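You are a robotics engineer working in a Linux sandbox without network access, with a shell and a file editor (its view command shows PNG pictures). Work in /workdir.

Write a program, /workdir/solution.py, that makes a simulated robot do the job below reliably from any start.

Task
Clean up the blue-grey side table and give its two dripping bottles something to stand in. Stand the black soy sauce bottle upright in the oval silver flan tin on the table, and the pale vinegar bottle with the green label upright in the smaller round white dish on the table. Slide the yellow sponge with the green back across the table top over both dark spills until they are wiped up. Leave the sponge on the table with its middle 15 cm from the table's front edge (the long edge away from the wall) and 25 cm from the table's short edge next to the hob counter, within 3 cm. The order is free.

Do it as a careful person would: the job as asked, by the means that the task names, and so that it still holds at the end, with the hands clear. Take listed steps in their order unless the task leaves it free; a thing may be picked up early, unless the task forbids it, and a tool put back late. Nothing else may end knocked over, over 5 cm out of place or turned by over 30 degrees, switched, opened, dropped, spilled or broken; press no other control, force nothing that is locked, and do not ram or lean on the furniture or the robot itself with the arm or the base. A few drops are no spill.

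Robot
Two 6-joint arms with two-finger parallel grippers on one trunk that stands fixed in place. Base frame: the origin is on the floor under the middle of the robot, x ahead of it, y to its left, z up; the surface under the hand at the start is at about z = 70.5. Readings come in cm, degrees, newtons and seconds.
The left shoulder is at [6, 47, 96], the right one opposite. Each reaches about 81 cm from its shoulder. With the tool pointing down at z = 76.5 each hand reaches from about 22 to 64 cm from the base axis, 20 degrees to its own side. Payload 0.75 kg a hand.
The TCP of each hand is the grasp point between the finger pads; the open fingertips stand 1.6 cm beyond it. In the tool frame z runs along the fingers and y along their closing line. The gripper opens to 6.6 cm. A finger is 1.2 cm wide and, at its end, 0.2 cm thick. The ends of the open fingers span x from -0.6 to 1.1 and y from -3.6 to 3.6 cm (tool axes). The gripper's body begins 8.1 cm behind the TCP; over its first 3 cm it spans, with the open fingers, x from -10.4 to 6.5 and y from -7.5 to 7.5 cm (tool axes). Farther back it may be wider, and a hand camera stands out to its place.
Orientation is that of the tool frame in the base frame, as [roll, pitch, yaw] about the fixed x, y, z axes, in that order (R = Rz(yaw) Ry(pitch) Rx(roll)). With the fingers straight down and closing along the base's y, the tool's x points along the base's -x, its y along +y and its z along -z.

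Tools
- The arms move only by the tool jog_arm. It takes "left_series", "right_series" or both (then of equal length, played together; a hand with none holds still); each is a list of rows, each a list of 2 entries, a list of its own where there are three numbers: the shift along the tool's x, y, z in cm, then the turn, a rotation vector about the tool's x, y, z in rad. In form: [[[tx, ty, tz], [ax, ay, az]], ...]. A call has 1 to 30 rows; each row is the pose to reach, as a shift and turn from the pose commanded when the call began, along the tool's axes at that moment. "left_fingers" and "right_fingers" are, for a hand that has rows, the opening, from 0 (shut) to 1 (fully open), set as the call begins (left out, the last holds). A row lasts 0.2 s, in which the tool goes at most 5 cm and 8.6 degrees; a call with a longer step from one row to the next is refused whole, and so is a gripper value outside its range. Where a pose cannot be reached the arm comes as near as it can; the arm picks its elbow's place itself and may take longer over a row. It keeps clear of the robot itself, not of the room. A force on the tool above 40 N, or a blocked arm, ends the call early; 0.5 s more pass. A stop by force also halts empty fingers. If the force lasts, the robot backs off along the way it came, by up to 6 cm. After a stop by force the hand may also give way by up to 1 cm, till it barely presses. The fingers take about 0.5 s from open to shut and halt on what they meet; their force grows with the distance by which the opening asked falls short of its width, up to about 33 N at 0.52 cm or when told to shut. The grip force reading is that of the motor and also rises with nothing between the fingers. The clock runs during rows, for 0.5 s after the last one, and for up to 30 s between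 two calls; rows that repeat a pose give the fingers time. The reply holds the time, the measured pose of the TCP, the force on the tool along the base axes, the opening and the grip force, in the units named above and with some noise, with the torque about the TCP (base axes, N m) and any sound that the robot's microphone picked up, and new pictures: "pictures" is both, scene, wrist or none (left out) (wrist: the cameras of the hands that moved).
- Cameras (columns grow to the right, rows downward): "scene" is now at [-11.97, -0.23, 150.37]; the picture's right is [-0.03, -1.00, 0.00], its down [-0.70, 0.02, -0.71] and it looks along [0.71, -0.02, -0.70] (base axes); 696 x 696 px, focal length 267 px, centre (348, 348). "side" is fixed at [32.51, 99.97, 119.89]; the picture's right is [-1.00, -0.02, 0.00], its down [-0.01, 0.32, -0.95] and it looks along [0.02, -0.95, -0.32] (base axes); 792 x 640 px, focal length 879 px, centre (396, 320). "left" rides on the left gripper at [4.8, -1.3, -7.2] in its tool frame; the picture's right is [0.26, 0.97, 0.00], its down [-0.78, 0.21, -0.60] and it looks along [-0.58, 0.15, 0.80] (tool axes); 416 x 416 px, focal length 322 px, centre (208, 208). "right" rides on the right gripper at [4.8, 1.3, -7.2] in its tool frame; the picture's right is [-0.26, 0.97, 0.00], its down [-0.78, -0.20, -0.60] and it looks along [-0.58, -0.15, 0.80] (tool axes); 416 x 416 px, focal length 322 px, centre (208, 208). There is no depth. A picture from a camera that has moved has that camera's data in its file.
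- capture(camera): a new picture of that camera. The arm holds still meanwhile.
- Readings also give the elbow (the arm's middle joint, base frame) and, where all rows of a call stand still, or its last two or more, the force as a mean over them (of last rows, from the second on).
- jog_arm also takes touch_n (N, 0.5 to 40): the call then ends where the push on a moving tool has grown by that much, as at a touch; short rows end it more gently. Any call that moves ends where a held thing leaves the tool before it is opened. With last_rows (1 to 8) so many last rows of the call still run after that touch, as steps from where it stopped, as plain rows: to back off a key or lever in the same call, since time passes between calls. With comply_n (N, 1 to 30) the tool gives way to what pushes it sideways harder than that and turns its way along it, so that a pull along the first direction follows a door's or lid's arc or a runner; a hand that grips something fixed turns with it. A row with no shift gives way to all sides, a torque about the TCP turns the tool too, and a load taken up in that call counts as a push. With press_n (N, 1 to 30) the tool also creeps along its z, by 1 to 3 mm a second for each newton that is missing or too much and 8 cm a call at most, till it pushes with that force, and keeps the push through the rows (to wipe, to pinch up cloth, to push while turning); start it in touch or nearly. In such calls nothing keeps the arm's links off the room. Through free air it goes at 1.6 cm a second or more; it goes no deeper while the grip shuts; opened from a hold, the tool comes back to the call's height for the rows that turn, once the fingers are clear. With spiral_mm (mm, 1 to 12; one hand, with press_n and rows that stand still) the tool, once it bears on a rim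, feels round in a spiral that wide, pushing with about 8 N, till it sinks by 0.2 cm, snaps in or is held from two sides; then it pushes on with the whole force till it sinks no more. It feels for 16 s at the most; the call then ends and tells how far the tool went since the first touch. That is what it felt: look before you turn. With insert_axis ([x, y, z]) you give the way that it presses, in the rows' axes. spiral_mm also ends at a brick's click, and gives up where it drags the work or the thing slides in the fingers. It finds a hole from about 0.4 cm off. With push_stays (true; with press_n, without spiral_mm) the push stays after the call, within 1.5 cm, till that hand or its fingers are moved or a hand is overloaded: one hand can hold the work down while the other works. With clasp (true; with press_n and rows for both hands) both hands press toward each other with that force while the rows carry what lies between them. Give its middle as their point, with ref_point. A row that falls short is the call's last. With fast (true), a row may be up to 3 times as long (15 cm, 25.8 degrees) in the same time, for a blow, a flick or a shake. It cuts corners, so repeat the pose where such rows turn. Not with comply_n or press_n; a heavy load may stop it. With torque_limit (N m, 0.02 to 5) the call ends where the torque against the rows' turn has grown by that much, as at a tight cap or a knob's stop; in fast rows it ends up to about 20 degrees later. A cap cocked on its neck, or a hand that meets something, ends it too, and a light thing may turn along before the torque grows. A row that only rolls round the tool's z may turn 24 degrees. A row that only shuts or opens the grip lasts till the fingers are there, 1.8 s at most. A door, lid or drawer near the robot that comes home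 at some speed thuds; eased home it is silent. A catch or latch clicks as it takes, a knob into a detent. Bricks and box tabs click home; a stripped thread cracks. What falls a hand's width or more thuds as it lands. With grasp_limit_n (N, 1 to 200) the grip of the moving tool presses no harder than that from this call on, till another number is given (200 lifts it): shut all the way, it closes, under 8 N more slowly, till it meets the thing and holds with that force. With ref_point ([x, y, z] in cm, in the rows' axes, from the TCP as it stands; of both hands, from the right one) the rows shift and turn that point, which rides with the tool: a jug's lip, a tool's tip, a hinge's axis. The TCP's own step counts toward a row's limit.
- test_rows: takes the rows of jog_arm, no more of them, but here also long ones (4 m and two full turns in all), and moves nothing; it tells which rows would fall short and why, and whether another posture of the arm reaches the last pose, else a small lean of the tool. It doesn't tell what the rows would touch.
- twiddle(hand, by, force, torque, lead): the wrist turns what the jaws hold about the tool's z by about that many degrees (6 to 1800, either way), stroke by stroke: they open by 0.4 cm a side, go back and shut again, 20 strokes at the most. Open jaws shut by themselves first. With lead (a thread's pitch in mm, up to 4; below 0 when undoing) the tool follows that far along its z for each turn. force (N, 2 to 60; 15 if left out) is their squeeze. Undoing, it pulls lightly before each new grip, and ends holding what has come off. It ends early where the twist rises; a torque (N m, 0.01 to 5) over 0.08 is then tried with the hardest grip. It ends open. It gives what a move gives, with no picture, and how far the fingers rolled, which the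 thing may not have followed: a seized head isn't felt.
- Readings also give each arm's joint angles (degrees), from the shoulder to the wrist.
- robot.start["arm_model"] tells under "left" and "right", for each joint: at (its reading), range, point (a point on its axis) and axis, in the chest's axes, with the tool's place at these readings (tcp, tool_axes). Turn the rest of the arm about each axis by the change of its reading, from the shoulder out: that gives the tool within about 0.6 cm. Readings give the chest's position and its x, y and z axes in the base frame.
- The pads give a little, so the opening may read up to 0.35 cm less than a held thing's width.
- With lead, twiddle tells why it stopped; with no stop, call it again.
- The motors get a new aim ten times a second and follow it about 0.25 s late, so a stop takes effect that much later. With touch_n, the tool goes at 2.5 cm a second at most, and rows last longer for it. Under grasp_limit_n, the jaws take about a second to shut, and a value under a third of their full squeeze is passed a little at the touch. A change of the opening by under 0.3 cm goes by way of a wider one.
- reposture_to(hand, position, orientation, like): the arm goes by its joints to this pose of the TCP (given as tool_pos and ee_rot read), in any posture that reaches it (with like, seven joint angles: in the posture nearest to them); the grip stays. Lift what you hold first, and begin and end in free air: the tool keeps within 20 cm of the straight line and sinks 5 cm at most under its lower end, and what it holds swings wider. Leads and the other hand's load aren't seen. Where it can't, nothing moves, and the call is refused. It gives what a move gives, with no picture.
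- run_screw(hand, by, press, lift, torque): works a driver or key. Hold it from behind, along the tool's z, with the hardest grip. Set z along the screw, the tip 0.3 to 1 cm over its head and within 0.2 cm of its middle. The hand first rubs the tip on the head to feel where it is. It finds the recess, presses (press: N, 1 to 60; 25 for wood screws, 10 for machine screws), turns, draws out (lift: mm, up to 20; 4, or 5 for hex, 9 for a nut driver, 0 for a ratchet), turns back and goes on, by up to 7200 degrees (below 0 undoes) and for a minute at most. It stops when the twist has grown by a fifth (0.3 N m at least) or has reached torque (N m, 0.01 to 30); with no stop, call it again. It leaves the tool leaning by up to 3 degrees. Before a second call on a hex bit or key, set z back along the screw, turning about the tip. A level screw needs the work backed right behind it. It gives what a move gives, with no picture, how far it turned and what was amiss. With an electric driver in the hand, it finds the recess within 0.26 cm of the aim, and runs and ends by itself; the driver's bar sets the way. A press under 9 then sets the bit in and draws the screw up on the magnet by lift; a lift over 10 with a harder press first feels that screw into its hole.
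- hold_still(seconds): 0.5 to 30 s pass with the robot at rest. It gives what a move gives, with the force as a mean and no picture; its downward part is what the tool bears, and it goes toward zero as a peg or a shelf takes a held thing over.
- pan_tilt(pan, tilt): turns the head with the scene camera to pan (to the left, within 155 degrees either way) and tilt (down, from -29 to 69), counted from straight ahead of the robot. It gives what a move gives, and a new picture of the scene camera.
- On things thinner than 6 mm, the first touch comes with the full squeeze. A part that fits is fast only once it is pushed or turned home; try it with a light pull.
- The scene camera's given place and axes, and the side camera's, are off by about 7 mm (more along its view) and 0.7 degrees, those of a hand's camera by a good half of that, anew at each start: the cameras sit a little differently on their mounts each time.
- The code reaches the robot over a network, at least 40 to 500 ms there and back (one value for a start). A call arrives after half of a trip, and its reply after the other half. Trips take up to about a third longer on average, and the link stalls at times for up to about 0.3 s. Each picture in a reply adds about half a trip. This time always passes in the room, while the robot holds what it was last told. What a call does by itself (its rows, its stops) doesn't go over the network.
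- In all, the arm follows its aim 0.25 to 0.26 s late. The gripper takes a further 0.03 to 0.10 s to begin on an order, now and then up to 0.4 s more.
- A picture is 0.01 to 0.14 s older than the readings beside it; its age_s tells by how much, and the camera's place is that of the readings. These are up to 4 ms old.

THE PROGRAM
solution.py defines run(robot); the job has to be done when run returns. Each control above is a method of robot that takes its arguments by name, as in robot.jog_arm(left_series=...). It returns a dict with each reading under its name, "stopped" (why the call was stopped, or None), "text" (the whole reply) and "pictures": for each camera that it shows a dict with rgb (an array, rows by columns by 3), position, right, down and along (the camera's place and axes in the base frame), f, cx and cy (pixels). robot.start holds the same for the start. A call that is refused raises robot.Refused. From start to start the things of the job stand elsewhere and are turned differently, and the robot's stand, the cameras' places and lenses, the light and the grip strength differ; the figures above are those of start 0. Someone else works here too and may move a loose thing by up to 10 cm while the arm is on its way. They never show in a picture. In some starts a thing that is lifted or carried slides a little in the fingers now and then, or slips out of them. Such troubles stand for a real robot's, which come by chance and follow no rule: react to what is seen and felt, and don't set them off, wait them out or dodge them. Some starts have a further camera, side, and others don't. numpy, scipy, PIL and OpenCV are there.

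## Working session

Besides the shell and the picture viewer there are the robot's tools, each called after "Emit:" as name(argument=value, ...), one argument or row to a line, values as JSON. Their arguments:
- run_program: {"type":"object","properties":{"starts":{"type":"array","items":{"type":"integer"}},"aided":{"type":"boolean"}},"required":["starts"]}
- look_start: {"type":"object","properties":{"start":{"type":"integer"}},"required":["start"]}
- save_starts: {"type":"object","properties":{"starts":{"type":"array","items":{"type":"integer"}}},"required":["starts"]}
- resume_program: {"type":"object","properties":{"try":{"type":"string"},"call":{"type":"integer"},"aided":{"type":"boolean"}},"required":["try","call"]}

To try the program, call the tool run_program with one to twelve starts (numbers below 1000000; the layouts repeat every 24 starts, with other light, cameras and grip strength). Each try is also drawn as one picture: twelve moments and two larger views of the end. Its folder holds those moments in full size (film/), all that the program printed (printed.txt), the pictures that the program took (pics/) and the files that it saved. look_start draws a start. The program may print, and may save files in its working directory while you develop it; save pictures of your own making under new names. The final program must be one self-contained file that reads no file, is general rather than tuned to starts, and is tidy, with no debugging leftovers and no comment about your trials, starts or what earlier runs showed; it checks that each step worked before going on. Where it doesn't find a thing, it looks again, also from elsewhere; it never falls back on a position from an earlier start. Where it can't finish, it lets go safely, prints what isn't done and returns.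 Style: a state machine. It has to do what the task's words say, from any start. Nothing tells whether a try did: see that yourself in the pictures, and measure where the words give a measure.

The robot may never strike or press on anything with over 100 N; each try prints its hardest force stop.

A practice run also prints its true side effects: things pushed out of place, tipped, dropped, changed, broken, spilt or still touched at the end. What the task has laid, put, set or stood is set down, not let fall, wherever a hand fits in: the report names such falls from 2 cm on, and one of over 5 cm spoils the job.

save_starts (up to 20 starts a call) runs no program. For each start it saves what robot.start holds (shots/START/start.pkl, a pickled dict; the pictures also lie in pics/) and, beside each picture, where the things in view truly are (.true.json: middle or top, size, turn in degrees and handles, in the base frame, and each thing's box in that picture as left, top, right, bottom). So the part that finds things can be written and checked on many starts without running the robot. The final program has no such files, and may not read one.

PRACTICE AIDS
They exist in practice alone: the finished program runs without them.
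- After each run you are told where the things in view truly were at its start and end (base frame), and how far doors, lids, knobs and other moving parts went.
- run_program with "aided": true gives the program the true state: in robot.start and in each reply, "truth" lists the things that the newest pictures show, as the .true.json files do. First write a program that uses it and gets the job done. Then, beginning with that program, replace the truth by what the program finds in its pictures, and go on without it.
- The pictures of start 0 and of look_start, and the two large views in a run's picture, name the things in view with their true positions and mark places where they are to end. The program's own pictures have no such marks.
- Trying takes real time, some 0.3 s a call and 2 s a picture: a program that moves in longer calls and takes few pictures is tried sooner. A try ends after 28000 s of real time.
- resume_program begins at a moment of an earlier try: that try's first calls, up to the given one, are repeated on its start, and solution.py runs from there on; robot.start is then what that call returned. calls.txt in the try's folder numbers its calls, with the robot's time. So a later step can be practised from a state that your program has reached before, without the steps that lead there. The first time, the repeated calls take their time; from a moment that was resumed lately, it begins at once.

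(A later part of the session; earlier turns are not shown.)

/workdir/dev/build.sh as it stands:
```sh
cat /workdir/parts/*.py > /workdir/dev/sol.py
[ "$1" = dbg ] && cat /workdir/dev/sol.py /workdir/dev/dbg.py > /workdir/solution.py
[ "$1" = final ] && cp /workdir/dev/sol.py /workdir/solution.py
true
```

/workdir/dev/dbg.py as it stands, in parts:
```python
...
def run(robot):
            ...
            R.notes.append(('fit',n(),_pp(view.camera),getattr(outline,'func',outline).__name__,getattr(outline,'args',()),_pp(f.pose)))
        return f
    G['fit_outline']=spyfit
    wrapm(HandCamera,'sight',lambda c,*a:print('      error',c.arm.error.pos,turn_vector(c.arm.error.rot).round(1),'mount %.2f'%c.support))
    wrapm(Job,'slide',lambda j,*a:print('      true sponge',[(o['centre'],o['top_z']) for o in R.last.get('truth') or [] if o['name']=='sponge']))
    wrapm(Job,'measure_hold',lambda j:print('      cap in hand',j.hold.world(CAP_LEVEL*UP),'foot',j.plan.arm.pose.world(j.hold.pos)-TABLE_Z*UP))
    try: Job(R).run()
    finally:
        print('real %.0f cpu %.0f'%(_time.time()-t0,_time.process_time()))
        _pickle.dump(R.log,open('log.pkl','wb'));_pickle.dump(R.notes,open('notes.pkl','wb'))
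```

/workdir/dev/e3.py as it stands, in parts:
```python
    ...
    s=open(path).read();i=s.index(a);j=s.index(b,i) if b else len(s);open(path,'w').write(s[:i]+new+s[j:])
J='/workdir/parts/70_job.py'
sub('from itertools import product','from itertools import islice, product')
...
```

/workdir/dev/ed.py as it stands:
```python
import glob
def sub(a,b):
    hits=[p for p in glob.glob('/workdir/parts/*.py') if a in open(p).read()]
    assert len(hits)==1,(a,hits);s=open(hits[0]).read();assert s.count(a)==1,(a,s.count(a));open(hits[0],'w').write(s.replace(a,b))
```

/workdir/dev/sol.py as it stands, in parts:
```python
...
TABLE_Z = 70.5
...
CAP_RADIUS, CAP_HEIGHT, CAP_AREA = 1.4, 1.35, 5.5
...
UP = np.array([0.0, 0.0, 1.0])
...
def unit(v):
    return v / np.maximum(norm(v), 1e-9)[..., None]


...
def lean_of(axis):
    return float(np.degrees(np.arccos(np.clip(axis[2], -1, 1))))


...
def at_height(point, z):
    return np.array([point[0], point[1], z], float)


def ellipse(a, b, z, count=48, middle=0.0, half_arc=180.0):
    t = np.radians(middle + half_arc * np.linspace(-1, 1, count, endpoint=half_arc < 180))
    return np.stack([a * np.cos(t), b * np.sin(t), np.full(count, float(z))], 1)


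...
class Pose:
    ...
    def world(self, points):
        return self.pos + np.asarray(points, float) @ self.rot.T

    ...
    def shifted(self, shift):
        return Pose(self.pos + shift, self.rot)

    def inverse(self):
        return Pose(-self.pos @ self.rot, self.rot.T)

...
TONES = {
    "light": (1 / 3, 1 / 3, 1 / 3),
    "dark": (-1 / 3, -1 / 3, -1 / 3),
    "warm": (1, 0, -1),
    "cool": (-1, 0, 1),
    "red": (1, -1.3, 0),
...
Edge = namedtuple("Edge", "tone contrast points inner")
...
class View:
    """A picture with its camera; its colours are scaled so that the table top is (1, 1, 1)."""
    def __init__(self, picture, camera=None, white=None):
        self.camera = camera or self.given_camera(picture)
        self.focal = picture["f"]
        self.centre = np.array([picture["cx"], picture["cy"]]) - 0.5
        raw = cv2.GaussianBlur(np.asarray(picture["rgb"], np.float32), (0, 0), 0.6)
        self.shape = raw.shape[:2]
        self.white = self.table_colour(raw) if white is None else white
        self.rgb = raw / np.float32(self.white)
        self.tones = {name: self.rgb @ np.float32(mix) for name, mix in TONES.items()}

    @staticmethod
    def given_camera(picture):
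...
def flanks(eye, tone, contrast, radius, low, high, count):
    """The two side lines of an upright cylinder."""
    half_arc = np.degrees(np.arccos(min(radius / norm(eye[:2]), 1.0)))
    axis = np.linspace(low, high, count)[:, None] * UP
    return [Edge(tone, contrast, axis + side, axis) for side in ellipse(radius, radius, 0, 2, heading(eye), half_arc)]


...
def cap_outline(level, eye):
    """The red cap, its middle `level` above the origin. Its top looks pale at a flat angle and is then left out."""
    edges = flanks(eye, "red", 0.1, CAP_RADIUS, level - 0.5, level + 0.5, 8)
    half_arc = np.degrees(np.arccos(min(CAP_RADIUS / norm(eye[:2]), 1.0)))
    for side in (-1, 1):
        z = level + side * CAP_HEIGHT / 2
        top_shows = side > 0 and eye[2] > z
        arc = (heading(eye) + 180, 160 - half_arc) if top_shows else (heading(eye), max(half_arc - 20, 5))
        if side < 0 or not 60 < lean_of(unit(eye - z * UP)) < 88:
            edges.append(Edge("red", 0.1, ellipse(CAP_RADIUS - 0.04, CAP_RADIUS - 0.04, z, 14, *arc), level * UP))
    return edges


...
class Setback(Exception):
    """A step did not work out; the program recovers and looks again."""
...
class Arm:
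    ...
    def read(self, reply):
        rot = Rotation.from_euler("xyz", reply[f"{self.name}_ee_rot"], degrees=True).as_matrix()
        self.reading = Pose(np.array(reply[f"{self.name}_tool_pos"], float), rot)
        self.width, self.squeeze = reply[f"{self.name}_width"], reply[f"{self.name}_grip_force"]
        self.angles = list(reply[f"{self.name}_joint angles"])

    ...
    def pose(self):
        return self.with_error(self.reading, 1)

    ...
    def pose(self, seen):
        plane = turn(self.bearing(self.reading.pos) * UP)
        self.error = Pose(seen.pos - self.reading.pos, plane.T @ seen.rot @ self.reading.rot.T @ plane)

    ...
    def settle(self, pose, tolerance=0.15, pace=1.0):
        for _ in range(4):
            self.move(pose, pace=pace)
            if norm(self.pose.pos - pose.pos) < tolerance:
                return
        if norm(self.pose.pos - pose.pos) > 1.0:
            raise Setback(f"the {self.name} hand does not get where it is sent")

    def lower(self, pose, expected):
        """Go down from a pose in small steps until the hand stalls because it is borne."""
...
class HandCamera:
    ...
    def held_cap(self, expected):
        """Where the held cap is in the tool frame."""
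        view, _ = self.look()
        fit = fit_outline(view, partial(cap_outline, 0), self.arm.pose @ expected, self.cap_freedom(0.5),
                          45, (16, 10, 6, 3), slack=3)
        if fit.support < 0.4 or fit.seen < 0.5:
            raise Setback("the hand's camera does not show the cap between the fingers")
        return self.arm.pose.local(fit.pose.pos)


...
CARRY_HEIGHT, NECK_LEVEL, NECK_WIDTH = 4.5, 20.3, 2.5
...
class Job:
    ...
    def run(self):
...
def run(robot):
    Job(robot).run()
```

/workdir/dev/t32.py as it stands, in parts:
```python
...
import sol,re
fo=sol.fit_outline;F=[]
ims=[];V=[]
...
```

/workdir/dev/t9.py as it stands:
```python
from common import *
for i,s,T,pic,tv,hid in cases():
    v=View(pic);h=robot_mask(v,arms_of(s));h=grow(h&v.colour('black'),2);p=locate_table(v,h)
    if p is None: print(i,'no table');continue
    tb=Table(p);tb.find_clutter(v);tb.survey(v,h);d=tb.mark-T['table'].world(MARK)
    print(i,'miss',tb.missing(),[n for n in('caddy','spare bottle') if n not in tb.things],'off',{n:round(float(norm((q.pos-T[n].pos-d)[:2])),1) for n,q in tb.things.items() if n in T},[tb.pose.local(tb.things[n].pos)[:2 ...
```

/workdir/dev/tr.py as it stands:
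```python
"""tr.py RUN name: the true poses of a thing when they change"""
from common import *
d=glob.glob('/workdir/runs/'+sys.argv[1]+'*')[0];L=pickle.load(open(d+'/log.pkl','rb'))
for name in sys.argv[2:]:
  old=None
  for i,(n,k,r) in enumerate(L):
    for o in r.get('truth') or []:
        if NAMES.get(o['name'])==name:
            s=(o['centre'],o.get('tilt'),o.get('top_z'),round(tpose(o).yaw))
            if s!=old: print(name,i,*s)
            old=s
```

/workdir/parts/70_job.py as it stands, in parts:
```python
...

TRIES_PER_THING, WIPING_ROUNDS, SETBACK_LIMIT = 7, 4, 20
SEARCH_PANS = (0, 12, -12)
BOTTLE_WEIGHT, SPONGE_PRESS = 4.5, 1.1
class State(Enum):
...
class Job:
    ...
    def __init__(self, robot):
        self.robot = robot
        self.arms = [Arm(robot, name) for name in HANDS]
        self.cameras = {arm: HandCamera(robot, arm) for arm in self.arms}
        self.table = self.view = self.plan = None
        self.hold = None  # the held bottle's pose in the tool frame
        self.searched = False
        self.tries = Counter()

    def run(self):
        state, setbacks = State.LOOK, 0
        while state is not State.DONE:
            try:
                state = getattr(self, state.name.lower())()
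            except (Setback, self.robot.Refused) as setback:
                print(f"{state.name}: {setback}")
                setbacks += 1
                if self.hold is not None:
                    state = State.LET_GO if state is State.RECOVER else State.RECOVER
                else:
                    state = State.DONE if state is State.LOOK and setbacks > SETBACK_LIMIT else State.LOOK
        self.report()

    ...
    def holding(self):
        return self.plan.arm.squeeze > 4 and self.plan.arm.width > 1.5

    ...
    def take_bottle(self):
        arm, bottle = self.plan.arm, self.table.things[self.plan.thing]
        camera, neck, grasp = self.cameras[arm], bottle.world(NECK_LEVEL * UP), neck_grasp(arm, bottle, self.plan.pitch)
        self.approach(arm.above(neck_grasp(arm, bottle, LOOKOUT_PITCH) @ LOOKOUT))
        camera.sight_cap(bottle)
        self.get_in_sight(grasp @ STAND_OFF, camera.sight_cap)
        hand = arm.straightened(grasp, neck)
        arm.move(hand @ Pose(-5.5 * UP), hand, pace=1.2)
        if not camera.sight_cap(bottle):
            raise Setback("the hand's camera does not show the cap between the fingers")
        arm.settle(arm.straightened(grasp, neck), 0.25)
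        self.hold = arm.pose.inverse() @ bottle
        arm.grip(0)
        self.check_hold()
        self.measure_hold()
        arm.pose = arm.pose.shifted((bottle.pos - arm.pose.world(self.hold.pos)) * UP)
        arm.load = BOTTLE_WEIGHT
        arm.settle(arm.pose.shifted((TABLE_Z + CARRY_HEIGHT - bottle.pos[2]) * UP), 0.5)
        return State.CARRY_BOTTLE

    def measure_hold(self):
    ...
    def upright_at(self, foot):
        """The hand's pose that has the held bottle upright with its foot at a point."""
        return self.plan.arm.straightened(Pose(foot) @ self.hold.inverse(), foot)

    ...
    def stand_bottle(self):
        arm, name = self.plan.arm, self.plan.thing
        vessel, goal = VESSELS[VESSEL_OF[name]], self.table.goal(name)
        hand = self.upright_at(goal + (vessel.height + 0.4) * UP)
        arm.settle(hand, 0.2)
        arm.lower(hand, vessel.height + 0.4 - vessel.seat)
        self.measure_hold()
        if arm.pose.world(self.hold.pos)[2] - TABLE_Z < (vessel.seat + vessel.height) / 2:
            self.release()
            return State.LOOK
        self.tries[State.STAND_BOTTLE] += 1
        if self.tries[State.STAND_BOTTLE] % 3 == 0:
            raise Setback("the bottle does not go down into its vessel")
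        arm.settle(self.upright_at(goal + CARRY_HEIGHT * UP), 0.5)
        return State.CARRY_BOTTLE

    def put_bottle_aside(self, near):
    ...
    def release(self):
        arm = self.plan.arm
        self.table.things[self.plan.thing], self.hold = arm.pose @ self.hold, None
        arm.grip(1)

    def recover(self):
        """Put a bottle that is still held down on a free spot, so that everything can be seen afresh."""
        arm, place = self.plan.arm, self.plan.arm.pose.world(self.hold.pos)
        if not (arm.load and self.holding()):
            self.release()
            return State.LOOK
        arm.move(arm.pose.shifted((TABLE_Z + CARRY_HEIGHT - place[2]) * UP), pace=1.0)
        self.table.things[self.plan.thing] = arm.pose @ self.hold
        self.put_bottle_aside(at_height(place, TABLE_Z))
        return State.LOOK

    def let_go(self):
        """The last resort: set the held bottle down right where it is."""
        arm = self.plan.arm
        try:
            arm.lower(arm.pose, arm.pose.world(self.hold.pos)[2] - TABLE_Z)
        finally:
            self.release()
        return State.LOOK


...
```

View /workdir/v/a.png

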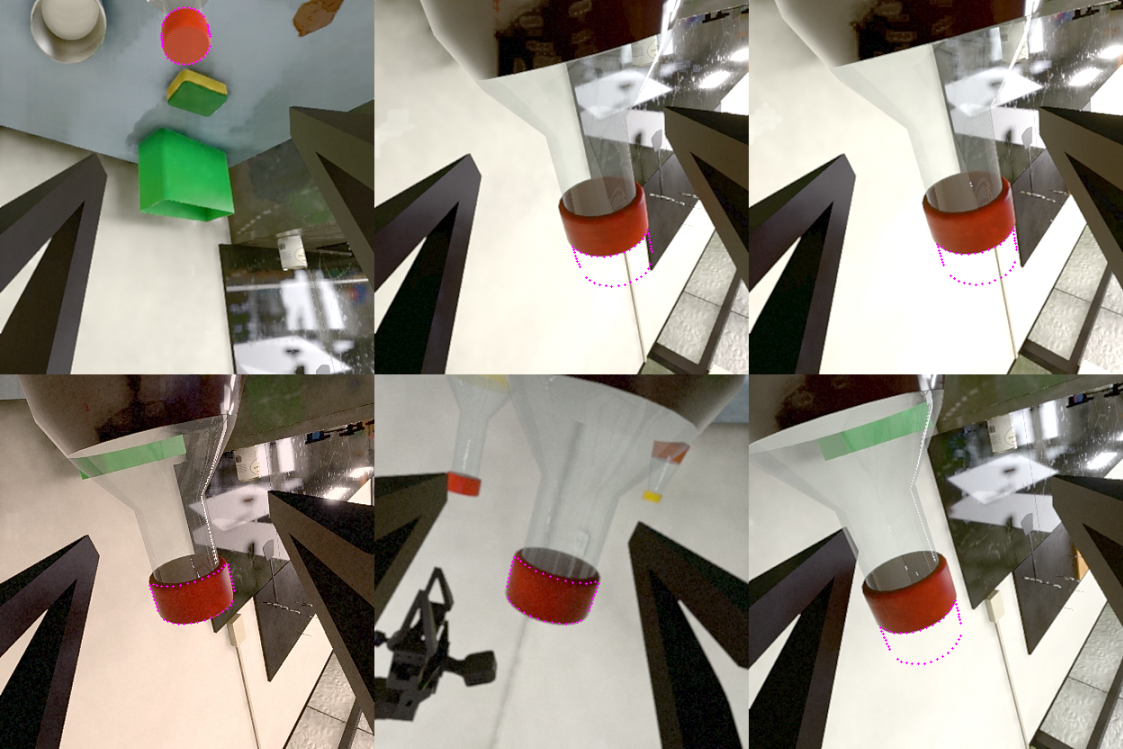

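```bash
cd /workdir/dev; python - <<'E'
from ed import sub
sub('''        if side < 0 or not 60 < lean_of(unit(eye - z * UP)) < 88:
            edges.append(Edge("red", 0.1, ellipse(CAP_RADIUS - 0.04, CAP_RADIUS - 0.04, z, 14, *arc), level * UP))
''','''        points = ellipse(CAP_RADIUS - 0.04, CAP_RADIUS - 0.04, z, 14, *arc)
        if side < 0 or not 60 < lean_of(unit(eye - z * UP)) < 88:
            edges.append(Edge("red", 0.1, points, points - 0.2 * side * UP))
''')
sub('Pose(-13 * UP), 60','Pose(np.array([1.2, 0.0, -14.0])), 60')
E
sh build.sh; python t32.py 008 x v | sed 's/[0-9]* sp True; //g; s/ 1.00 / /g; s/[0-9]* vi[^;]*;\?//g'; python tr.py 008_start29 soy | head -20; sed -n 28,34p ../runs/008_start29/printed.txt | cut -c1-150; cat ../runs/008_start29/calls.txt | sed -n 14,20p | cut -c1-200
```

```text
008_start25 8 so True 1.00 e[0.5 1.6 0.4]; 11 so True 1.00 e[-0.9 1.8 1.7]; 13 so True 1.00 e[-1.2 1.3 1.4]; 16 so [-0.5 0.1 -0.6] 0.84; 18 so [-0.5 0.1 -0.6] 0.84; 21 so [-0.6 0. -0.5] 0.82; 30 so [-0.8 -0. -0.4] 0.77; 38 sp True 0.94 e[ 0.6 0.4 -0.4];       
008_start29 8 so True 1.00 e[1.6 0.9 0. ]; 11 so True 1.00 e[2.3 0.7 0.3]; 13 so True 1.00 e[1.8 0.4 0.4]; 16 so [-0.2 0.1 -1.3] 1.00; 25 so True 1.00 e[ 1.9 0.8 -0. ]; 58 sp True 0.77 e[ 2.2 0.4 -0.2];        
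008_start33 8 so True 1.00 e[1.2 1.6 0.2]; 11 so True 1.00 e[-0.7 2.3 1.6]; 13 so True 0.93 e[-0.7 1.7 1.3]; 18 so True 1.00 e[0.9 1.9 0.2]; 79 sp True 0.89 e[ 1.7 0.7 -0.1];        
008_start34 8 so True 1.00 e[-0.6 -1.2 -0.3]; 11 so True 1.00 e[ 0.9 -0.3 0.6]; 13 so True 0.84 e[ 0.2 -0.4 0.6]; 16 so [-0.7 0. -0.7] 0.70; 19 so [-0.7 0. -0.7] 0.66; 22 so [-0.6 0. -0.8] 0.73; 31 so [-0.7 0. -0.7] 0.66; 39 sp True 1.00 e[-0.2 -0.4 -0.1];        
008_start36 8 so True 1.00 e[ 1.9 0.3 -0. ]; 11 so False 0.41 e[ 6.2 -2.7 0.6]; 14 so True 1.00 e[ 6.5 -3. 0.8]; 16 so True 0.98 0.93 e[ 4.9 -2.6 0.9]; 19 so [-0.7 0. -0.7] 0.70; 22 so [-0.8 -0. -0.6] 0.77; 25 so SETBACK 0.18; 28 so SETBACK 0.23; 37 so SETBACK 0.20; 45 sp True 0.91 e[ 2.5 -0.5 0.2];       
008_start40 8 so True 1.00 e[0.8 0.6 0.1]; 11 so True 1.00 e[ 2. -0.4 0.7]; 13 so True 1.00 e[ 1.4 -0.6 0.7]; 16 so [-0.4 0. -0.9] 0.80; 18 so [-0.4 0.1 -0.9] 0.80; 21 so [-0.4 0.1 -0.9] 0.84; 30 so [-0.5 0. -0.9] 0.84; 38 sp True 1.00 e[ 1.4 0. -0.1];       
soy 0 [31.7, -9.1, 81.5] 0 None 105
soy 17 [32.2, -8.3, 81.5] 0 None 101
soy 32 [32.3, -8.4, 81.5] 0 None 101
soy 34 [32.2, -8.7, 86.3] 1 None 98
soy 36 [32.3, -8.7, 86.3] 1 None 98
soy 37 [52.2, -9.6, 86.1] 0 None 82
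soy 38 [52.3, -9.6, 86.1] 0 None 82
soy 40 [52.2, -9.5, 85.7] 1 None 82
soy 41 [51.8, -9.6, 85.3] 1 None 82
soy 42 [51.9, -9.5, 85.7] 0 None 82
soy 43 [52.1, -9.5, 85.6] 0 None 82
soy 44 [51.9, -9.5, 84.5] 1 None 81
soy 45 [52.0, -9.9, 83.9] 3 None 83
soy 46 [52.0, -9.9, 83.1] 2 None 83
soy 47 [52.1, -9.9, 82.3] 3 None 84
soy 48 [52.2, -10.0, 82.0] 3 None 83
soy 49 [52.2, -9.9, 82.0] 3 None 83
soy 51 [52.4, -10.3, 81.9] 0 None 83
   13 fit <genexpr> 0.77 0.32 [ 30.79 -10.9   92.65] [1.6 2.3 0. ] from [ 31.31 -11.23  92.11]
   13 fit <genexpr> 1.00 1.00 [33.62 -8.66 91.73] [-0.2 -0.3  0. ] from [35.28 -6.82 91.19]
      error [1.83 0.43 0.4 ] [ 2.5 -0.   0. ] mount 0.90
   14 r t 22.5 at [33.48 -8.53 90.77] miss [ 0.04 -0.04 -0.04] [-0.4 -0.4  0.2] F [-6.2, -11.2, -0.3] w 6.6 0.0 j [-3.   7.3 -1.2]
   15 grip 0 2.46 33.1 [33.46 -8.5  90.77]
   16 fit held_cap 1.00 0.97 [33.08 -8.97 91.87] [ 0.5  0.7 -0. ] from [33.24 -8.75 91.87]
      cap in hand [-0.16  0.08 -1.27] foot [33.35 -8.72  0.05]
14 22.5 s jog_arm
15 24.1 s jog_arm
16 24.2 s capture
17 26.3 s jog_arm
18 27.2 s jog_arm
19 28.7 s jog_arm
20 33.4 s jog_arm
```

```bash
cd /workdir/dev; sed -n '/== carry_bottle 2/,/== look/p' ../runs/008_start36/printed.txt | grep -v survey | cut -c1-150 | head -32; python t32.py 008_start3[46] 36/22,36/25,34/19
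```

```text
== carry_bottle 21 t 29.5 real 99
   22 fit held_cap 1.00 0.59 [37.85 -9.2  96.62] [-0.4 -0.4  0. ] from [37.84 -9.2  96.6 ]
      cap in hand [-0.89 -0.01 -0.55] foot [37.45 -9.16  4.8 ]
   23 fit <genexpr> 0.94 0.92 [36.88 -8.33 75.3 ] [ 2.1  1.7 -0. ] from [37.45 -9.16 75.3 ]
   24 r t 35.2 at [ 69.85 -16.13  95.35] miss [-0.09  0.11 -0.03] [-0.5  0.1  0.3] F [-18.3, -10.1, -0.5] w 2.5 22.5 j [ -0.2 -22.6  -8.4]
   25 fit held_cap 1.00 0.61 [ 69.44 -16.28  96.4 ] [-1.8 -0.9  0. ] from [ 69.42 -16.29  96.34]
      cap in hand [-0.92 -0.01 -0.53] foot [ 69.38 -16.44   4.58]
   26 fit <genexpr> 0.84 1.00 [ 67.98 -17.6   75.08] [-0.5  3.6 -0. ] from [ 69.38 -16.44  75.08]
   27 r t 37.1 at [ 70.02 -16.33  95.53] miss [ 0.04 -0.09  0.14] [ 0.2  0.3 -0.3] F [-15.6, -9.7, 1.0] w 2.5 23.1 j [  0.4 -26.9  -9.6]
   28 fit held_cap 1.00 0.57 [ 69.51 -16.51  96.5 ] [-1.7 -0.8  0. ] from [ 69.54 -16.49  96.51]
      cap in hand [-0.86 -0.01 -0.55] foot [ 69.36 -16.4    4.67]
   29 fit <genexpr> 0.83 0.97 [ 69.71 -16.66  75.17] [ 0.2 -0.8 -0. ] from [ 69.36 -16.4   75.17]
== stand_bottle 29 t 37.1 real 134
   30 r t 39.0 at [ 70.03 -16.27  94.76] miss [ 0.04 -0.05 -0.09] [-0.2  0.3  0.1] F [-18.0, -10.5, 0.7] w 2.5 22.8 j [ -0.2 -26.1  -9.2]
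   31 r t 40.2 at [ 70.02 -16.17  94.18] miss [0.03 0.05 0.13] [0.1 0.2 0. ] F [2.1, 0.1, 1.8] w 2.5 23.0 j [  0.1 -27.   -9.3]
   32 r t 41.6 at [ 70.02 -16.18  93.31] miss [0.03 0.04 0.06] [-0.1  0.   0. ] F [-2.8, -0.3, 2.2] w 2.5 23.6 j [  0.  -28.1  -9.5]
   33 r t 42.9 at [ 69.98 -16.21  92.52] miss [-0.01  0.01  0.07] [0.  0.3 0.1] F [-2.3, 0.2, 1.7] w 2.5 22.8 j [ -0.4 -28.9  -8.9]
   34 r t 44.3 at [ 70.06 -16.21  91.8 ] miss [0.07 0.01 0.15] [-0.   0.2 -0.1] F [-16.4, -9.1, 2.3] w 2.5 23.0 j [ -0.1 -29.6  -9.3]
   35 r t 45.7 at [ 70.08 -16.21  91.27] miss [0.09 0.01 0.42] [ 0.1 -0.   0. ] F [-4.8, -3.6, 2.1] w 2.5 23.3 j [ -0.1 -30.7  -9.2]
   36 r t 47.3 at [ 70.15 -16.15  91.26] miss [0.16 0.07 1.21] [ 0.6 -0.8 -0.4] F [-12.6, -9.9, 7.0] w 2.5 22.6 j [  0.7 -31.9  -9.8]
   37 fit held_cap 1.00 0.57 [ 69.68 -16.34  92.26] [-1.7 -0.8  0. ] from [ 69.66 -16.35  92.22]
      cap in hand [-0.9  -0.01 -0.54] foot [ 69.96 -16.07   0.44]
   38 grip 1 6.55 0.0 [ 70.06 -16.03  91.07]
== look 38 t 48.8 real 172
```

View /workdir/v/a.png

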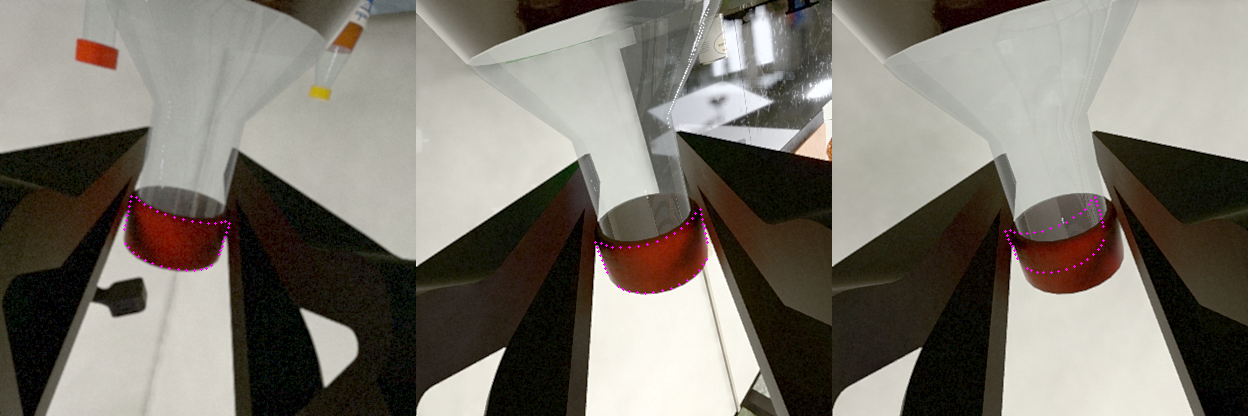

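```bash
cd /workdir/dev; cat > t33.py <<'E'
import sys,subprocess,re,numpy as np
src=open('t32.py').read()
for name,expr in dict(lin='r-1.3*g',clip='np.maximum(r-1.3*g,0)',clip2='2*np.maximum(r-1.3*g,0)',tanh='np.tanh(2*np.maximum(r-1.35*g,0))',ratio='np.maximum(r-1.35*g,0)/(r+0.25)').items():
    code=src.replace("fo=sol.fit_outline","vi=View.__init__\ndef ini(s,*a,**k):\n    vi(s,*a,**k);r,g,b=np.moveaxis(s.rgb,-1,0);s.tones['red']=np.float32(%s)\nView.__init__=ini\nfo=sol.fit_outline"%expr)
    open('/tmp/t_%s.py'%name,'w').write(code)
    o=subprocess.run(['python','/tmp/t_%s.py'%name,'00[78]','x','v'],capture_output=True,text=True,env={'PYTHONPATH':'/workdir/dev','PATH':__import__('os').environ['PATH']});t=o.stdout;open('/tmp/o_%s.txt'%name,'w').write(t)
    h=np.array([float(x) for x in re.findall(r'(?:so|vi) (?:\[[^\]]*\]|SETBACK) [\d.]+ ([\d.]+)(?:;|\n)',t)]);s=np.array([float(x) for x in re.findall(r'(?:so|vi) (?:True|False) [\d.]+ ([\d.]+)',t)])
    e=np.array([[float(v) for v in x.split()] for x in re.findall(r'(?:so|vi) \w+ [\d.]+ [\d.]+ e\[([^\]]*)\]',t)])
    if name=='lin': e0=e
    print(name,'held',len(h),np.sort(h)[:8],h.mean().round(2),'sight',np.sort(s)[:8],s.mean().round(2),(e-e0).mean(0).round(2),o.stderr[-200:])
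E
python t33.py
```

```text
lin held 0 [] nan sight [] nan nan common import *
  File "/workdir/dev/common.py", line 2, in <module>
    from sol import *
  File "/workdir/dev/sol.py", line 13, in <module>
    import cv2
ModuleNotFoundError: No module named 'cv2'

clip held 0 [] nan sight [] nan nan common import *
  File "/workdir/dev/common.py", line 2, in <module>
    from sol import *
  File "/workdir/dev/sol.py", line 13, in <module>
    import cv2
ModuleNotFoundError: No module named 'cv2'

clip2 held 0 [] nan sight [] nan nan common import *
  File "/workdir/dev/common.py", line 2, in <module>
    from sol import *
  File "/workdir/dev/sol.py", line 13, in <module>
    import cv2
ModuleNotFoundError: No module named 'cv2'

tanh held 0 [] nan sight [] nan nan common import *
  File "/workdir/dev/common.py", line 2, in <module>
    from sol import *
  File "/workdir/dev/sol.py", line 13, in <module>
    import cv2
ModuleNotFoundError: No module named 'cv2'

ratio held 0 [] nan sight [] nan nan common import *
  File "/workdir/dev/common.py", line 2, in <module>
    from sol import *
  File "/workdir/dev/sol.py", line 13, in <module>
    import cv2
ModuleNotFoundError: No module named 'cv2'
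/workdir/dev/t33.py:10: RuntimeWarning: Mean of empty slice.
  print(name,'held',len(h),np.sort(h)[:8],h.mean().round(2),'sight',np.sort(s)[:8],s.mean().round(2),(e-e0).mean(0).round(2),o.stderr[-200:])
numpy/_core/_methods.py:144: RuntimeWarning: invalid value encountered in scalar divide
  ret = ret.dtype.type(ret / rcount)
/workdir/dev/t33.py:10: RuntimeWarning: Mean of empty slice.
  print(name,'held',len(h),np.sort(h)[:8],h.mean().round(2),'sight',np.sort(s)[:8],s.mean().round(2),(e-e0).mean(0).round(2),o.stderr[-200:])
numpy/_core/_methods.py:144: RuntimeWarning: invalid value encountered in scalar divide
  ret = ret.dtype.type(ret / rcount)
/workdir/dev/t33.py:10: RuntimeWarning: Mean of empty slice.
  print(name,'held',len(h),np.sort(h)[:8],h.mean().round(2),'sight',np.sort(s)[:8],s.mean().round(2),(e-e0).mean(0).round(2),o.stderr[-200:])
numpy/_core/_methods.py:144: RuntimeWarning: invalid value encountered in scalar divide
  ret = ret.dtype.type(ret / rcount)
/workdir/dev/t33.py:10: RuntimeWarning: Mean of empty slice.
  print(name,'held',len(h),np.sort(h)[:8],h.mean().round(2),'sight',np.sort(s)[:8],s.mean().round(2),(e-e0).mean(0).round(2),o.stderr[-200:])
numpy/_core/_methods.py:144: RuntimeWarning: invalid value encountered in scalar divide
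  ret = ret.dtype.type(ret / rcount)
/workdir/dev/t33.py:10: RuntimeWarning: Mean of empty slice.
  print(name,'held',len(h),np.sort(h)[:8],h.mean().round(2),'sight',np.sort(s)[:8],s.mean().round(2),(e-e0).mean(0).round(2),o.stderr[-200:])
numpy/_core/_methods.py:144: RuntimeWarning: invalid value encountered in scalar divide
  ret = ret.dtype.type(ret / rcount)
```

```bash
cd /workdir/dev; python - <<'E'
import re
s=open('t33.py').read()
s=s.replace("/tmp/t_%s.py","tmp_%s.py");s=re.sub(r",env=\{.*?\]\}\)",")",s)
open('t33.py','w').write(s)
E
python t33.py 2>&1 | tail -8; rm -f tmp_*.py
```

```text
lin held 83 [0.14 0.16 0.2  0.66 0.66 0.66 0.66 0.7 ] 0.87 sight [0.84 0.84 0.89 0.91 0.93 0.93 0.93 0.95] 0.99 [0. 0. 0.] 
clip held 83 [0.57 0.59 0.61 0.61 0.66 0.66 0.66 0.68] 0.87 sight [0.77 0.84 0.89 0.91 0.93 0.93 0.95 0.97] 0.99 [-0.07 -0.05  0.02] 
clip2 held 83 [0.68 0.7  0.75 0.75 0.77 0.82 0.82 0.84] 0.95 sight [0.89 0.91 0.93 0.95 0.97 0.98 0.98 1.  ] 0.99 [-0.07 -0.05  0.02] 
tanh held 83 [0.64 0.7  0.73 0.73 0.75 0.77 0.77 0.8 ] 0.94 sight [0.7  0.73 0.75 0.77 0.81 0.86 0.86 0.9 ] 0.97 [ 0.09  0.02 -0.05] 
ratio held 83 [0.18 0.18 0.18 0.23 0.25 0.73 0.75 0.77] 0.88 sight [0.66 0.66 0.7  0.73 0.75 0.89 0.89 0.89] 0.96 [-0.03 -0.01  0.02] 
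```

```bash
cd /workdir/dev; python - <<'E'
from ed import sub
sub('''for name, mix in TONES.items()}
''','''for name, mix in TONES.items()}
        self.tones["red"] = np.maximum(self.tones["red"], 0)
''')
sub('flanks(eye, "red", 0.1,','flanks(eye, "red", 0.05,')
sub('Edge("red", 0.1,','Edge("red", 0.05,')
sub('if fit.support < 0.4 or fit.seen < 0.5:','if fit.support < 0.45 or fit.seen < 0.5:')

sub('''TRIES_PER_THING, WIPING_ROUNDS, SETBACK_LIMIT = 7, 4, 20
''','''TRIES_PER_THING, TRIES_PER_HOLD, WIPING_ROUNDS, SETBACK_LIMIT = 7, 3, 4, 20
''')
sub('''        self.searched = False
        self.tries = Counter()
''','''        self.setbacks_in_hold = 0
        self.searched = False
        self.tries = Counter()
''')
sub('''                    state = State.LET_GO if state is State.RECOVER else State.RECOVER
''','''                    self.setbacks_in_hold += 1
                    state = State.RECOVER if self.setbacks_in_hold < 2 * TRIES_PER_HOLD else State.LET_GO
''')
sub('''        self.hold = arm.pose.inverse() @ bottle
''','''        self.hold, self.setbacks_in_hold = arm.pose.inverse() @ bottle, 0
''')
sub('''        arm.settle(arm.pose.shifted((TABLE_Z + CARRY_HEIGHT - bottle.pos[2]) * UP), 0.5)
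        return State.CARRY_BOTTLE
''','''        self.lift()
        return State.CARRY_BOTTLE

    def foot_height(self):
        return self.plan.arm.pose.world(self.hold.pos)[2] - TABLE_Z

    def lift(self):
        arm = self.plan.arm
        arm.settle(arm.pose.shifted((CARRY_HEIGHT - self.foot_height()) * UP), 0.5)
''')
sub('''        if arm.pose.world(self.hold.pos)[2] - TABLE_Z < (vessel.seat + vessel.height) / 2:
            self.release()
            return State.LOOK
        self.tries[State.STAND_BOTTLE] += 1
        if self.tries[State.STAND_BOTTLE] % 3 == 0:
            raise Setback("the bottle does not go down into its vessel")
        arm.settle(self.upright_at(goal + CARRY_HEIGHT * UP), 0.5)
        return State.CARRY_BOTTLE
''','''        if self.foot_height() > (vessel.seat + vessel.height) / 2:
            raise Setback("the bottle does not go down into its vessel")
        self.release()
        return State.LOOK
''')
s=open('/workdir/parts/70_job.py').read()
i=s.index('    def recover(self');j=s.index('    def let_go')
s=s[:i]+'''    def recover(self):
        """Go on with a bottle that is still held; if that keeps failing, put it down and look afresh."""
        arm = self.plan.arm
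        if not (arm.load and self.holding()):
            self.release()
            return State.LOOK
        self.lift()
        if self.setbacks_in_hold < TRIES_PER_HOLD:
            return State.CARRY_BOTTLE
        bottle = self.table.things[self.plan.thing] = arm.pose @ self.hold
        self.put_bottle_aside(at_height(bottle.pos, TABLE_Z))
        return State.LOOK

'''+s[j:]
open('/workdir/parts/70_job.py','w').write(s)
sub('arm.lower(arm.pose, arm.pose.world(self.hold.pos)[2] - TABLE_Z)','arm.lower(arm.pose, self.foot_height())')
E
python - <<'E'
s=open('/workdir/dev/dbg.py').read()
s=s.replace("        print('real %.0f cpu","        print(' '*2600)\n        print('real %.0f cpu") if "2600" not in s else s
open('/workdir/dev/dbg.py','w').write(s)
E
sh build.sh; python t9.py | cut -c1-40 | grep -v "miss \[\]"; python mock.py stop | grep -c "job is done"; sh build.sh dbg; cd ..; python -c "import solution"
```

```text
12 miss ['sponge'] ['caddy'] off {'soy':
16 miss ['dish'] ['spare bottle'] off {'
20
```

Emit:
run_program(
  starts=[28,30,31,39,41,42,43,57,60,51,56,62],
  aided=true,
)

```text
start 28: the program ran to its end; ended at 158 s after 93 calls; force stops 0; side effects: none; picture: runs/009_start28/film.png
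truly, at the start (base frame, cm): soy sauce bottle middle [31.4, -7.8, 81.5], turned -81.0 degrees; flan mould middle [48.5, 5.0, 72.3], turned -109.0 degrees; cane vinegar bottle middle [41.6, -20.1, 81.5], turned -166.0 degrees; dipping dish middle [58.2, -9.0, 71.7], turned -5.0 degrees; sponge middle [47.7, 24.7, 72.1]; side table top top [58.0, 0.0, 70.5], turned 180.0 degrees
truly, at the end (base frame, cm): soy sauce bottle middle [48.8, 5.1, 81.9], turned -61.0 degrees; flan mould middle [48.5, 5.0, 72.3], turned -109.0 degrees; cane vinegar bottle middle [58.3, -8.9, 82.6], turned -167.0 degrees; dipping dish middle [58.2, -8.8, 71.7], turned -6.0 degrees; sponge middle [41.8, 29.8, 72.1]; side table top top [58.0, 0.0, 70.5], turned 180.0 degrees
                                                                                                                                                                                                                                                                                                                                                                                                                                                                                                                                                                                                                                                                                                                                                                                                                                                                                                                                                                                                                                                                                                                                                                                                                                                                                                                                                                                                                                                                                                                                                                                                                                                                                          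                                                                                                                                                                                                                                                                                                                                                                                                                                                                                                                                                                                                                                                                                                                                                                                                                                                                                          
real 655 cpu 8

start 30: the program ran to its end; ended at 134 s after 90 calls; force stops 0; side effects: none; picture: runs/009_start30/film.png
truly, at the start (base frame, cm): soy sauce bottle middle [31.5, -0.7, 81.5], turned -97.0 degrees; flan mould middle [55.2, 3.7, 72.3], turned -134.0 degrees; cane vinegar bottle middle [35.5, -30.6, 81.5], turned 118.0 degrees; dipping dish middle [54.9, -19.6, 71.7], turned 130.0 degrees; sponge middle [47.5, 29.4, 72.1]; side table top top [58.0, 0.0, 70.5], turned -180.0 degrees
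truly, at the end (base frame, cm): soy sauce bottle middle [55.3, 3.5, 81.9], turned -78.0 degrees; flan mould middle [55.2, 3.7, 72.3], turned -134.0 degrees; cane vinegar bottle middle [54.7, -19.6, 82.6], turned 118.0 degrees; dipping dish middle [54.6, -19.7, 71.7], turned 129.0 degrees; sponge middle [41.5, 30.2, 72.1]; side table top top [58.0, 0.0, 70.5], turned -180.0 degrees
                                                                                                                                                                                                                                                                                                                                                                                                                                                                                                                                                                                                                                                                                                                                                                                                                                                                                                                                                                                                                                                                                                                                                                                                                                                                                                                                                                                                                                                                                                                                                                                                                                                                                                                                                                                                                                                                                                                                                                                                                                                                                            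                                                                                                                                                                                                                                                                                                                                                                                                                                                                                        
real 623 cpu 7

start 31: the program ran to its end; ended at 149 s after 95 calls; force stops 0; side effects: none; picture: runs/009_start31/film.png
truly, at the start (base frame, cm): soy sauce bottle middle [32.9, -18.0, 81.5], turned -112.0 degrees; flan mould middle [53.6, -7.3, 72.3], turned 86.0 degrees; cane vinegar bottle middle [32.2, -33.1, 81.5], turned 15.0 degrees; dipping dish middle [41.8, -32.8, 71.7], turned 82.0 degrees; sponge middle [48.8, 11.1, 72.1]; side table top top [58.0, -10.0, 70.5], turned 180.0 degrees; fish sauce bottle middle [65.0, -40.0, 80.0], turned 180.0 degrees
truly, at the end (base frame, cm): soy sauce bottle middle [53.4, -7.2, 81.9], turned -119.0 degrees; flan mould middle [53.6, -7.3, 72.3], turned 87.0 degrees; cane vinegar bottle middle [41.7, -32.9, 82.6], turned 7.0 degrees; dipping dish middle [41.6, -32.8, 71.7], turned 82.0 degrees; sponge middle [40.8, 18.7, 72.1]; side table top top [58.0, -10.0, 70.5], turned 180.0 degrees
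                                                                                                                                                                                                                                                                                                                                                                                                                                                                                                                                                                                                                                                                                                                                                                                                                                                                                                                                                                                                                                                                                                                                                                                                                                                                                                                                                                                                                                                                                                                                                                                                                                                                                                                                                                                                                                                                                                                                                                                                                                                                                                                                                                                                                                                                                                                                                                                                                                                                                                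                                                                                    
real 626 cpu 7

start 39: the program ran to its end; ended at 231 s after 142 calls; force stops 0; side effects: none; picture: runs/009_start39/film.png
truly, at the start (base frame, cm): soy sauce bottle middle [35.8, -6.7, 81.5], turned 33.0 degrees; flan mould middle [56.1, -6.0, 72.3], turned 175.0 degrees; cane vinegar bottle middle [44.4, -35.1, 81.5], turned -81.0 degrees; dipping dish middle [62.5, -25.1, 71.7], turned 43.0 degrees; sponge middle [59.3, 6.7, 72.1]; side table top top [63.0, -5.0, 70.5], turned 180.0 degrees; fish sauce bottle middle [70.0, -35.0, 80.0], turned 180.0 degrees
truly, at the end (base frame, cm): soy sauce bottle middle [56.2, -6.2, 81.9], turned 19.0 degrees; flan mould middle [56.1, -6.1, 72.3], turned 175.0 degrees; cane vinegar bottle middle [62.4, -25.2, 82.6], turned -68.0 degrees; dipping dish middle [62.4, -25.2, 71.7], turned 44.0 degrees; sponge middle [47.0, 24.9, 72.1]; side table top top [63.0, -5.0, 70.5], turned 180.0 degrees
                                                                                                                                                                                                                                                                                                                                                                                                                                                                                                                                                                                                                                                                                                                                                                                                                                                                                                                                                                                                                                                                                                                                                                                                                                                                                                                                                                    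                                                                                                                                                                                                                                                                                                                                                                                                                                                                                                                                                                                                                                                                                                                                                                                                                                                                                                                                                                                                                                                                                                                                                                                                               
real 914 cpu 11

start 41: the program ran to its end; ended at 332 s after 212 calls; force stops 29, the hardest at 40 N; side effects: none; picture: runs/009_start41/film.png
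truly, at the start (base frame, cm): soy sauce bottle middle [35.1, -6.2, 81.5], turned 16.0 degrees; flan mould middle [57.5, 0.0, 72.3], turned 78.0 degrees; cane vinegar bottle middle [27.6, -18.5, 81.5], turned -66.0 degrees; dipping dish middle [37.4, -16.9, 71.7], turned 96.0 degrees; sponge middle [48.8, 17.7, 72.1]; side table top top [53.0, 0.0, 70.5], turned 180.0 degrees; fish sauce bottle middle [60.0, -30.0, 80.0], turned 180.0 degrees; utensil caddy middle [70.0, 35.0, 79.0], turned 180.0 degrees
truly, at the end (base frame, cm): soy sauce bottle middle [63.8, 12.9, 81.5], turned 51.0 degrees; flan mould middle [57.4, -0.1, 72.3], turned 79.0 degrees; cane vinegar bottle middle [37.4, -16.7, 82.5], turned -74.0 degrees; dipping dish middle [37.4, -16.9, 71.7], turned 96.0 degrees; sponge middle [36.7, 30.6, 72.1]; side table top top [53.0, 0.0, 70.5], turned 180.0 degrees; fish sauce bottle middle [60.0, -30.0, 80.0], turned 180.0 degrees
                                                                                                                                                                                                                                                                                                                                                                                                                                                                                                                                                                                                                                                                                                                                                                                                                                                                                                                                                                                                                                                                                                                                                                                                                                                                                                                                                                                                                                                                                      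                                                                                                                                                                                                                                                                                                                                                                                                                                                                                                                                                                                                                                                                                                                                                                                                                                                                                                                                                                                                                                                                                            
real 1046 cpu 15

start 42: the program ran to its end; ended at 143 s after 90 calls; force stops 0; side effects: none; picture: runs/009_start42/film.png
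truly, at the start (base frame, cm): soy sauce bottle middle [25.8, -0.7, 81.5], turned 64.0 degrees; flan mould middle [51.7, 0.9, 72.3], turned 10.0 degrees; cane vinegar bottle middle [27.7, -10.3, 81.5], turned -176.0 degrees; dipping dish middle [47.4, -16.4, 71.7], turned -132.0 degrees; sponge middle [50.3, 18.2, 72.1]; side table top top [53.0, 0.0, 70.5], turned 180.0 degrees
truly, at the end (base frame, cm): soy sauce bottle middle [51.6, 0.8, 81.9], turned 89.0 degrees; flan mould middle [51.7, 0.9, 72.3], turned 10.0 degrees; cane vinegar bottle middle [47.3, -16.3, 82.6], turned 158.0 degrees; dipping dish middle [47.2, -16.2, 71.7], turned -133.0 degrees; sponge middle [36.7, 30.0, 72.1]; fish sauce bottle middle [60.0, -30.0, 80.0], turned 180.0 degrees
                                                                                                                                                                                                                                                                                                                                                                                                                                                                                                                                                                                                                                                                                                                                                                                                                                                                                                                                                                                                                                                                                                                                                                                                                                                                                                                                                                                                                                                                                                                                                                                                                                                                                  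                                                                                                                                                                                                                                                                                                                                                                                                                                                                                                                                                                                                                                                                                                                                                                                                                                                                                                  
real 670 cpu 7

start 43: the program ran to its end; ended at 145 s after 98 calls; force stops 0; side effects: none; picture: runs/009_start43/film.png
truly, at the start (base frame, cm): soy sauce bottle middle [30.5, -10.1, 81.5], turned -121.0 degrees; flan mould middle [47.9, -1.4, 72.3], turned 53.0 degrees; cane vinegar bottle middle [39.0, -27.6, 81.5], turned 153.0 degrees; dipping dish middle [50.1, -24.0, 71.7], turned 129.0 degrees; sponge middle [48.1, 22.9, 72.1]; side table top top [53.0, -5.0, 70.5], turned 180.0 degrees; fish sauce bottle middle [60.0, -35.0, 80.0], turned 180.0 degrees
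truly, at the end (base frame, cm): soy sauce bottle middle [48.1, -1.3, 81.9], turned -127.0 degrees; flan mould middle [47.9, -1.4, 72.3], turned 53.0 degrees; cane vinegar bottle middle [50.3, -23.9, 82.6], turned 145.0 degrees; dipping dish middle [50.1, -23.9, 71.7], turned 129.0 degrees; sponge middle [37.0, 25.1, 72.1]; side table top top [53.0, -5.0, 70.5], turned 180.0 degrees; fish sauce bottle middle [60.0, -35.0, 80.0], turned 180.0 degrees
                                                                                                                                                                                                                                                                                                                                                                                                                                                                                                                                                                                                                                                                                                                                                                                                                                                                                                                                                                                                                                                                                                                                                                                                                                                                                                                                                                                                                                                                                                                                                                                                                                                                                                                                                                                                                                                                                                                                                                                                                       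                                                                                                                                                                                                                                                                                                                                                                                                                                                                                                                                                             
real 672 cpu 8

start 57: the program ran to its end; ended at 166 s after 97 calls; force stops 0; side effects: none; picture: runs/009_start57/film.png
truly, at the start (base frame, cm): soy sauce bottle middle [41.8, -0.8, 81.5], turned -177.0 degrees; flan mould middle [60.6, -1.6, 72.3], turned 7.0 degrees; cane vinegar bottle middle [45.0, -27.4, 81.5], turned -50.0 degrees; dipping dish middle [57.7, -18.7, 71.7], turned 51.0 degrees; sponge middle [61.6, 21.8, 72.1]; side table top top [63.0, 0.0, 70.5], turned 180.0 degrees
truly, at the end (base frame, cm): soy sauce bottle middle [60.6, -1.7, 81.9], turned -166.0 degrees; flan mould middle [60.6, -1.6, 72.3], turned 7.0 degrees; cane vinegar bottle middle [57.7, -18.7, 82.5], turned -49.0 degrees; dipping dish middle [57.5, -18.8, 71.7], turned 51.0 degrees; sponge middle [47.1, 29.8, 72.1]; side table top top [63.0, 0.0, 70.5], turned 180.0 degrees
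                                                                                                                                                                                                                                                                                                                                                                                                                                                                                                                                                                                                                                                                                                                                                                                                                                                                                                                                                                                                                                                                                                                                                                                                                                                                                                                                                                                                                                                                                                                                                                                                                                                                                                                                                                                                                                                                                                                                                                                                                                                                                                                                                                                                                                                                                                                                                                                                                                                                                                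                                                                                    
real 733 cpu 8

start 60: the program ran to its end; ended at 153 s after 98 calls; force stops 0; side effects: none; picture: runs/009_start60/film.png
truly, at the start (base frame, cm): soy sauce bottle middle [36.3, -9.1, 81.5], turned -158.0 degrees; flan mould middle [67.7, -16.1, 72.3], turned 139.0 degrees; cane vinegar bottle middle [45.4, -34.1, 81.5], turned 139.0 degrees; dipping dish middle [58.5, -34.8, 71.7], turned 125.0 degrees; sponge middle [63.1, 10.9, 72.1]; side table top top [63.0, -10.0, 70.5], turned 180.0 degrees
truly, at the end (base frame, cm): soy sauce bottle middle [68.0, -16.2, 81.9], turned -179.0 degrees; flan mould middle [67.7, -16.1, 72.3], turned 139.0 degrees; cane vinegar bottle middle [58.7, -35.0, 82.5], turned 135.0 degrees; dipping dish middle [58.6, -35.1, 71.7], turned 126.0 degrees; sponge middle [47.6, 20.3, 72.1]; side table top top [63.0, -10.0, 70.5], turned 180.0 degrees
                                                                                                                                                                                                                                                                                                                                                                                                                                                                                                                                                                                                                                                                                                                                                                                                                                                                                                                                                                                                                                                                                                                                                                                                                                                                                                                                                                                                                             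                                                                                                                                                                                                                                                                                                                                                                                                                                                                                                                                                                                                                                                                                                                                                                                                                                                                                                                                                                                                                                                                                                                                                       
real 701 cpu 8

start 51: the program ran to its end; ended at 156 s after 89 calls; force stops 0; side effects: none; picture: runs/009_start51/film.png
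truly, at the start (base frame, cm): soy sauce bottle middle [38.0, -6.0, 81.5], turned -34.0 degrees; flan mould middle [60.3, 7.5, 72.3], turned -98.0 degrees; cane vinegar bottle middle [41.5, -23.5, 81.5], turned 129.0 degrees; dipping dish middle [48.5, -5.0, 71.7], turned -171.0 degrees; sponge middle [58.5, 23.6, 72.1]; side table top top [58.0, 0.0, 70.5], turned 180.0 degrees
truly, at the end (base frame, cm): soy sauce bottle middle [60.4, 7.3, 81.9], turned -12.0 degrees; flan mould middle [60.3, 7.5, 72.3], turned -98.0 degrees; cane vinegar bottle middle [48.4, -4.8, 82.6], turned 141.0 degrees; dipping dish middle [48.3, -4.9, 71.7], turned -171.0 degrees; sponge middle [41.7, 29.9, 72.1]; side table top top [58.0, 0.0, 70.5], turned 180.0 degrees
                                                                                                                                                                                                                                                                                                                                                                                                                                                                                                                                                                                                                                                                                                                                                                                                                                                                                                                                                                                                                                                                                                                                                                                                                                                                                                                                                                                                                                                                                                                                                                                                                                                                                          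                                                                                                                                                                                                                                                                                                                                                                                                                                                                                                                                                                                                                                                                                                                                                                                                                                                                                          
real 669 cpu 7

start 56: the program ran to its end; ended at 145 s after 91 calls; force stops 0; side effects: none; picture: runs/009_start56/film.png
truly, at the start (base frame, cm): soy sauce bottle middle [31.6, 2.6, 81.5], turned -107.0 degrees; flan mould middle [64.4, 10.5, 72.3], turned 127.0 degrees; cane vinegar bottle middle [45.2, -18.6, 81.5], turned -146.0 degrees; dipping dish middle [47.3, -6.1, 71.7], turned 13.0 degrees; sponge middle [55.7, 26.5, 72.1]; side table top top [58.0, 5.0, 70.5], turned 180.0 degrees
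truly, at the end (base frame, cm): soy sauce bottle middle [64.7, 10.6, 81.9], turned -79.0 degrees; flan mould middle [64.6, 10.6, 72.3], turned 128.0 degrees; cane vinegar bottle middle [47.2, -5.9, 82.5], turned -138.0 degrees; dipping dish middle [47.2, -6.0, 71.7], turned 15.0 degrees; sponge middle [41.9, 35.5, 72.1]; side table top top [58.0, 5.0, 70.5], turned 180.0 degrees
                                                                                                                                                                                                                                                                                                                                                                                                                                                                                                                                                                                                                                                                                                                                                                                                                                                                                                                                                                                                                                                                                                                                                                                                                                                                                                                                                                                                                                                                                                                                                                                                                                                                                                                                                                                                                                                                                                                                                                                                                                                                                              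                                                                                                                                                                                                                                                                                                                                                                                                                                                                                      
real 687 cpu 7

start 62: the program ran to its end; ended at 156 s after 94 calls; force stops 0; side effects: none; picture: runs/009_start62/film.png
truly, at the start (base frame, cm): soy sauce bottle middle [37.1, -9.1, 81.5], turned 86.0 degrees; flan mould middle [57.7, -3.4, 72.3], turned 48.0 degrees; cane vinegar bottle middle [38.7, -28.9, 81.5], turned 1.0 degrees; dipping dish middle [56.1, -21.4, 71.7], turned 36.0 degrees; sponge middle [50.6, 16.1, 72.1]; side table top top [58.0, -5.0, 70.5], turned -180.0 degrees
truly, at the end (base frame, cm): soy sauce bottle middle [57.9, -3.3, 81.9], turned 76.0 degrees; flan mould middle [57.7, -3.4, 72.3], turned 48.0 degrees; cane vinegar bottle middle [56.3, -21.2, 82.6], turned 0.0 degrees; dipping dish middle [56.3, -21.3, 71.7], turned 36.0 degrees; sponge middle [42.1, 24.8, 72.1]; side table top top [58.0, -5.0, 70.5], turned -180.0 degrees
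                                                                                                                                                                                                                                                                                                                                                                                                                                                                                                                                                                                                                                                                                                                                                                                                                                                                                                                                                                                                                                                                                                                                                                                                                                                                                                                                                                                                                                                                                                                                                                                                                                                                                                                                                                                                                                                                                                                                                                                                                                                                                                                                                                                                                                                                                                                                                                                                                                                                                                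                                                                                    
real 717 cpu 7
```

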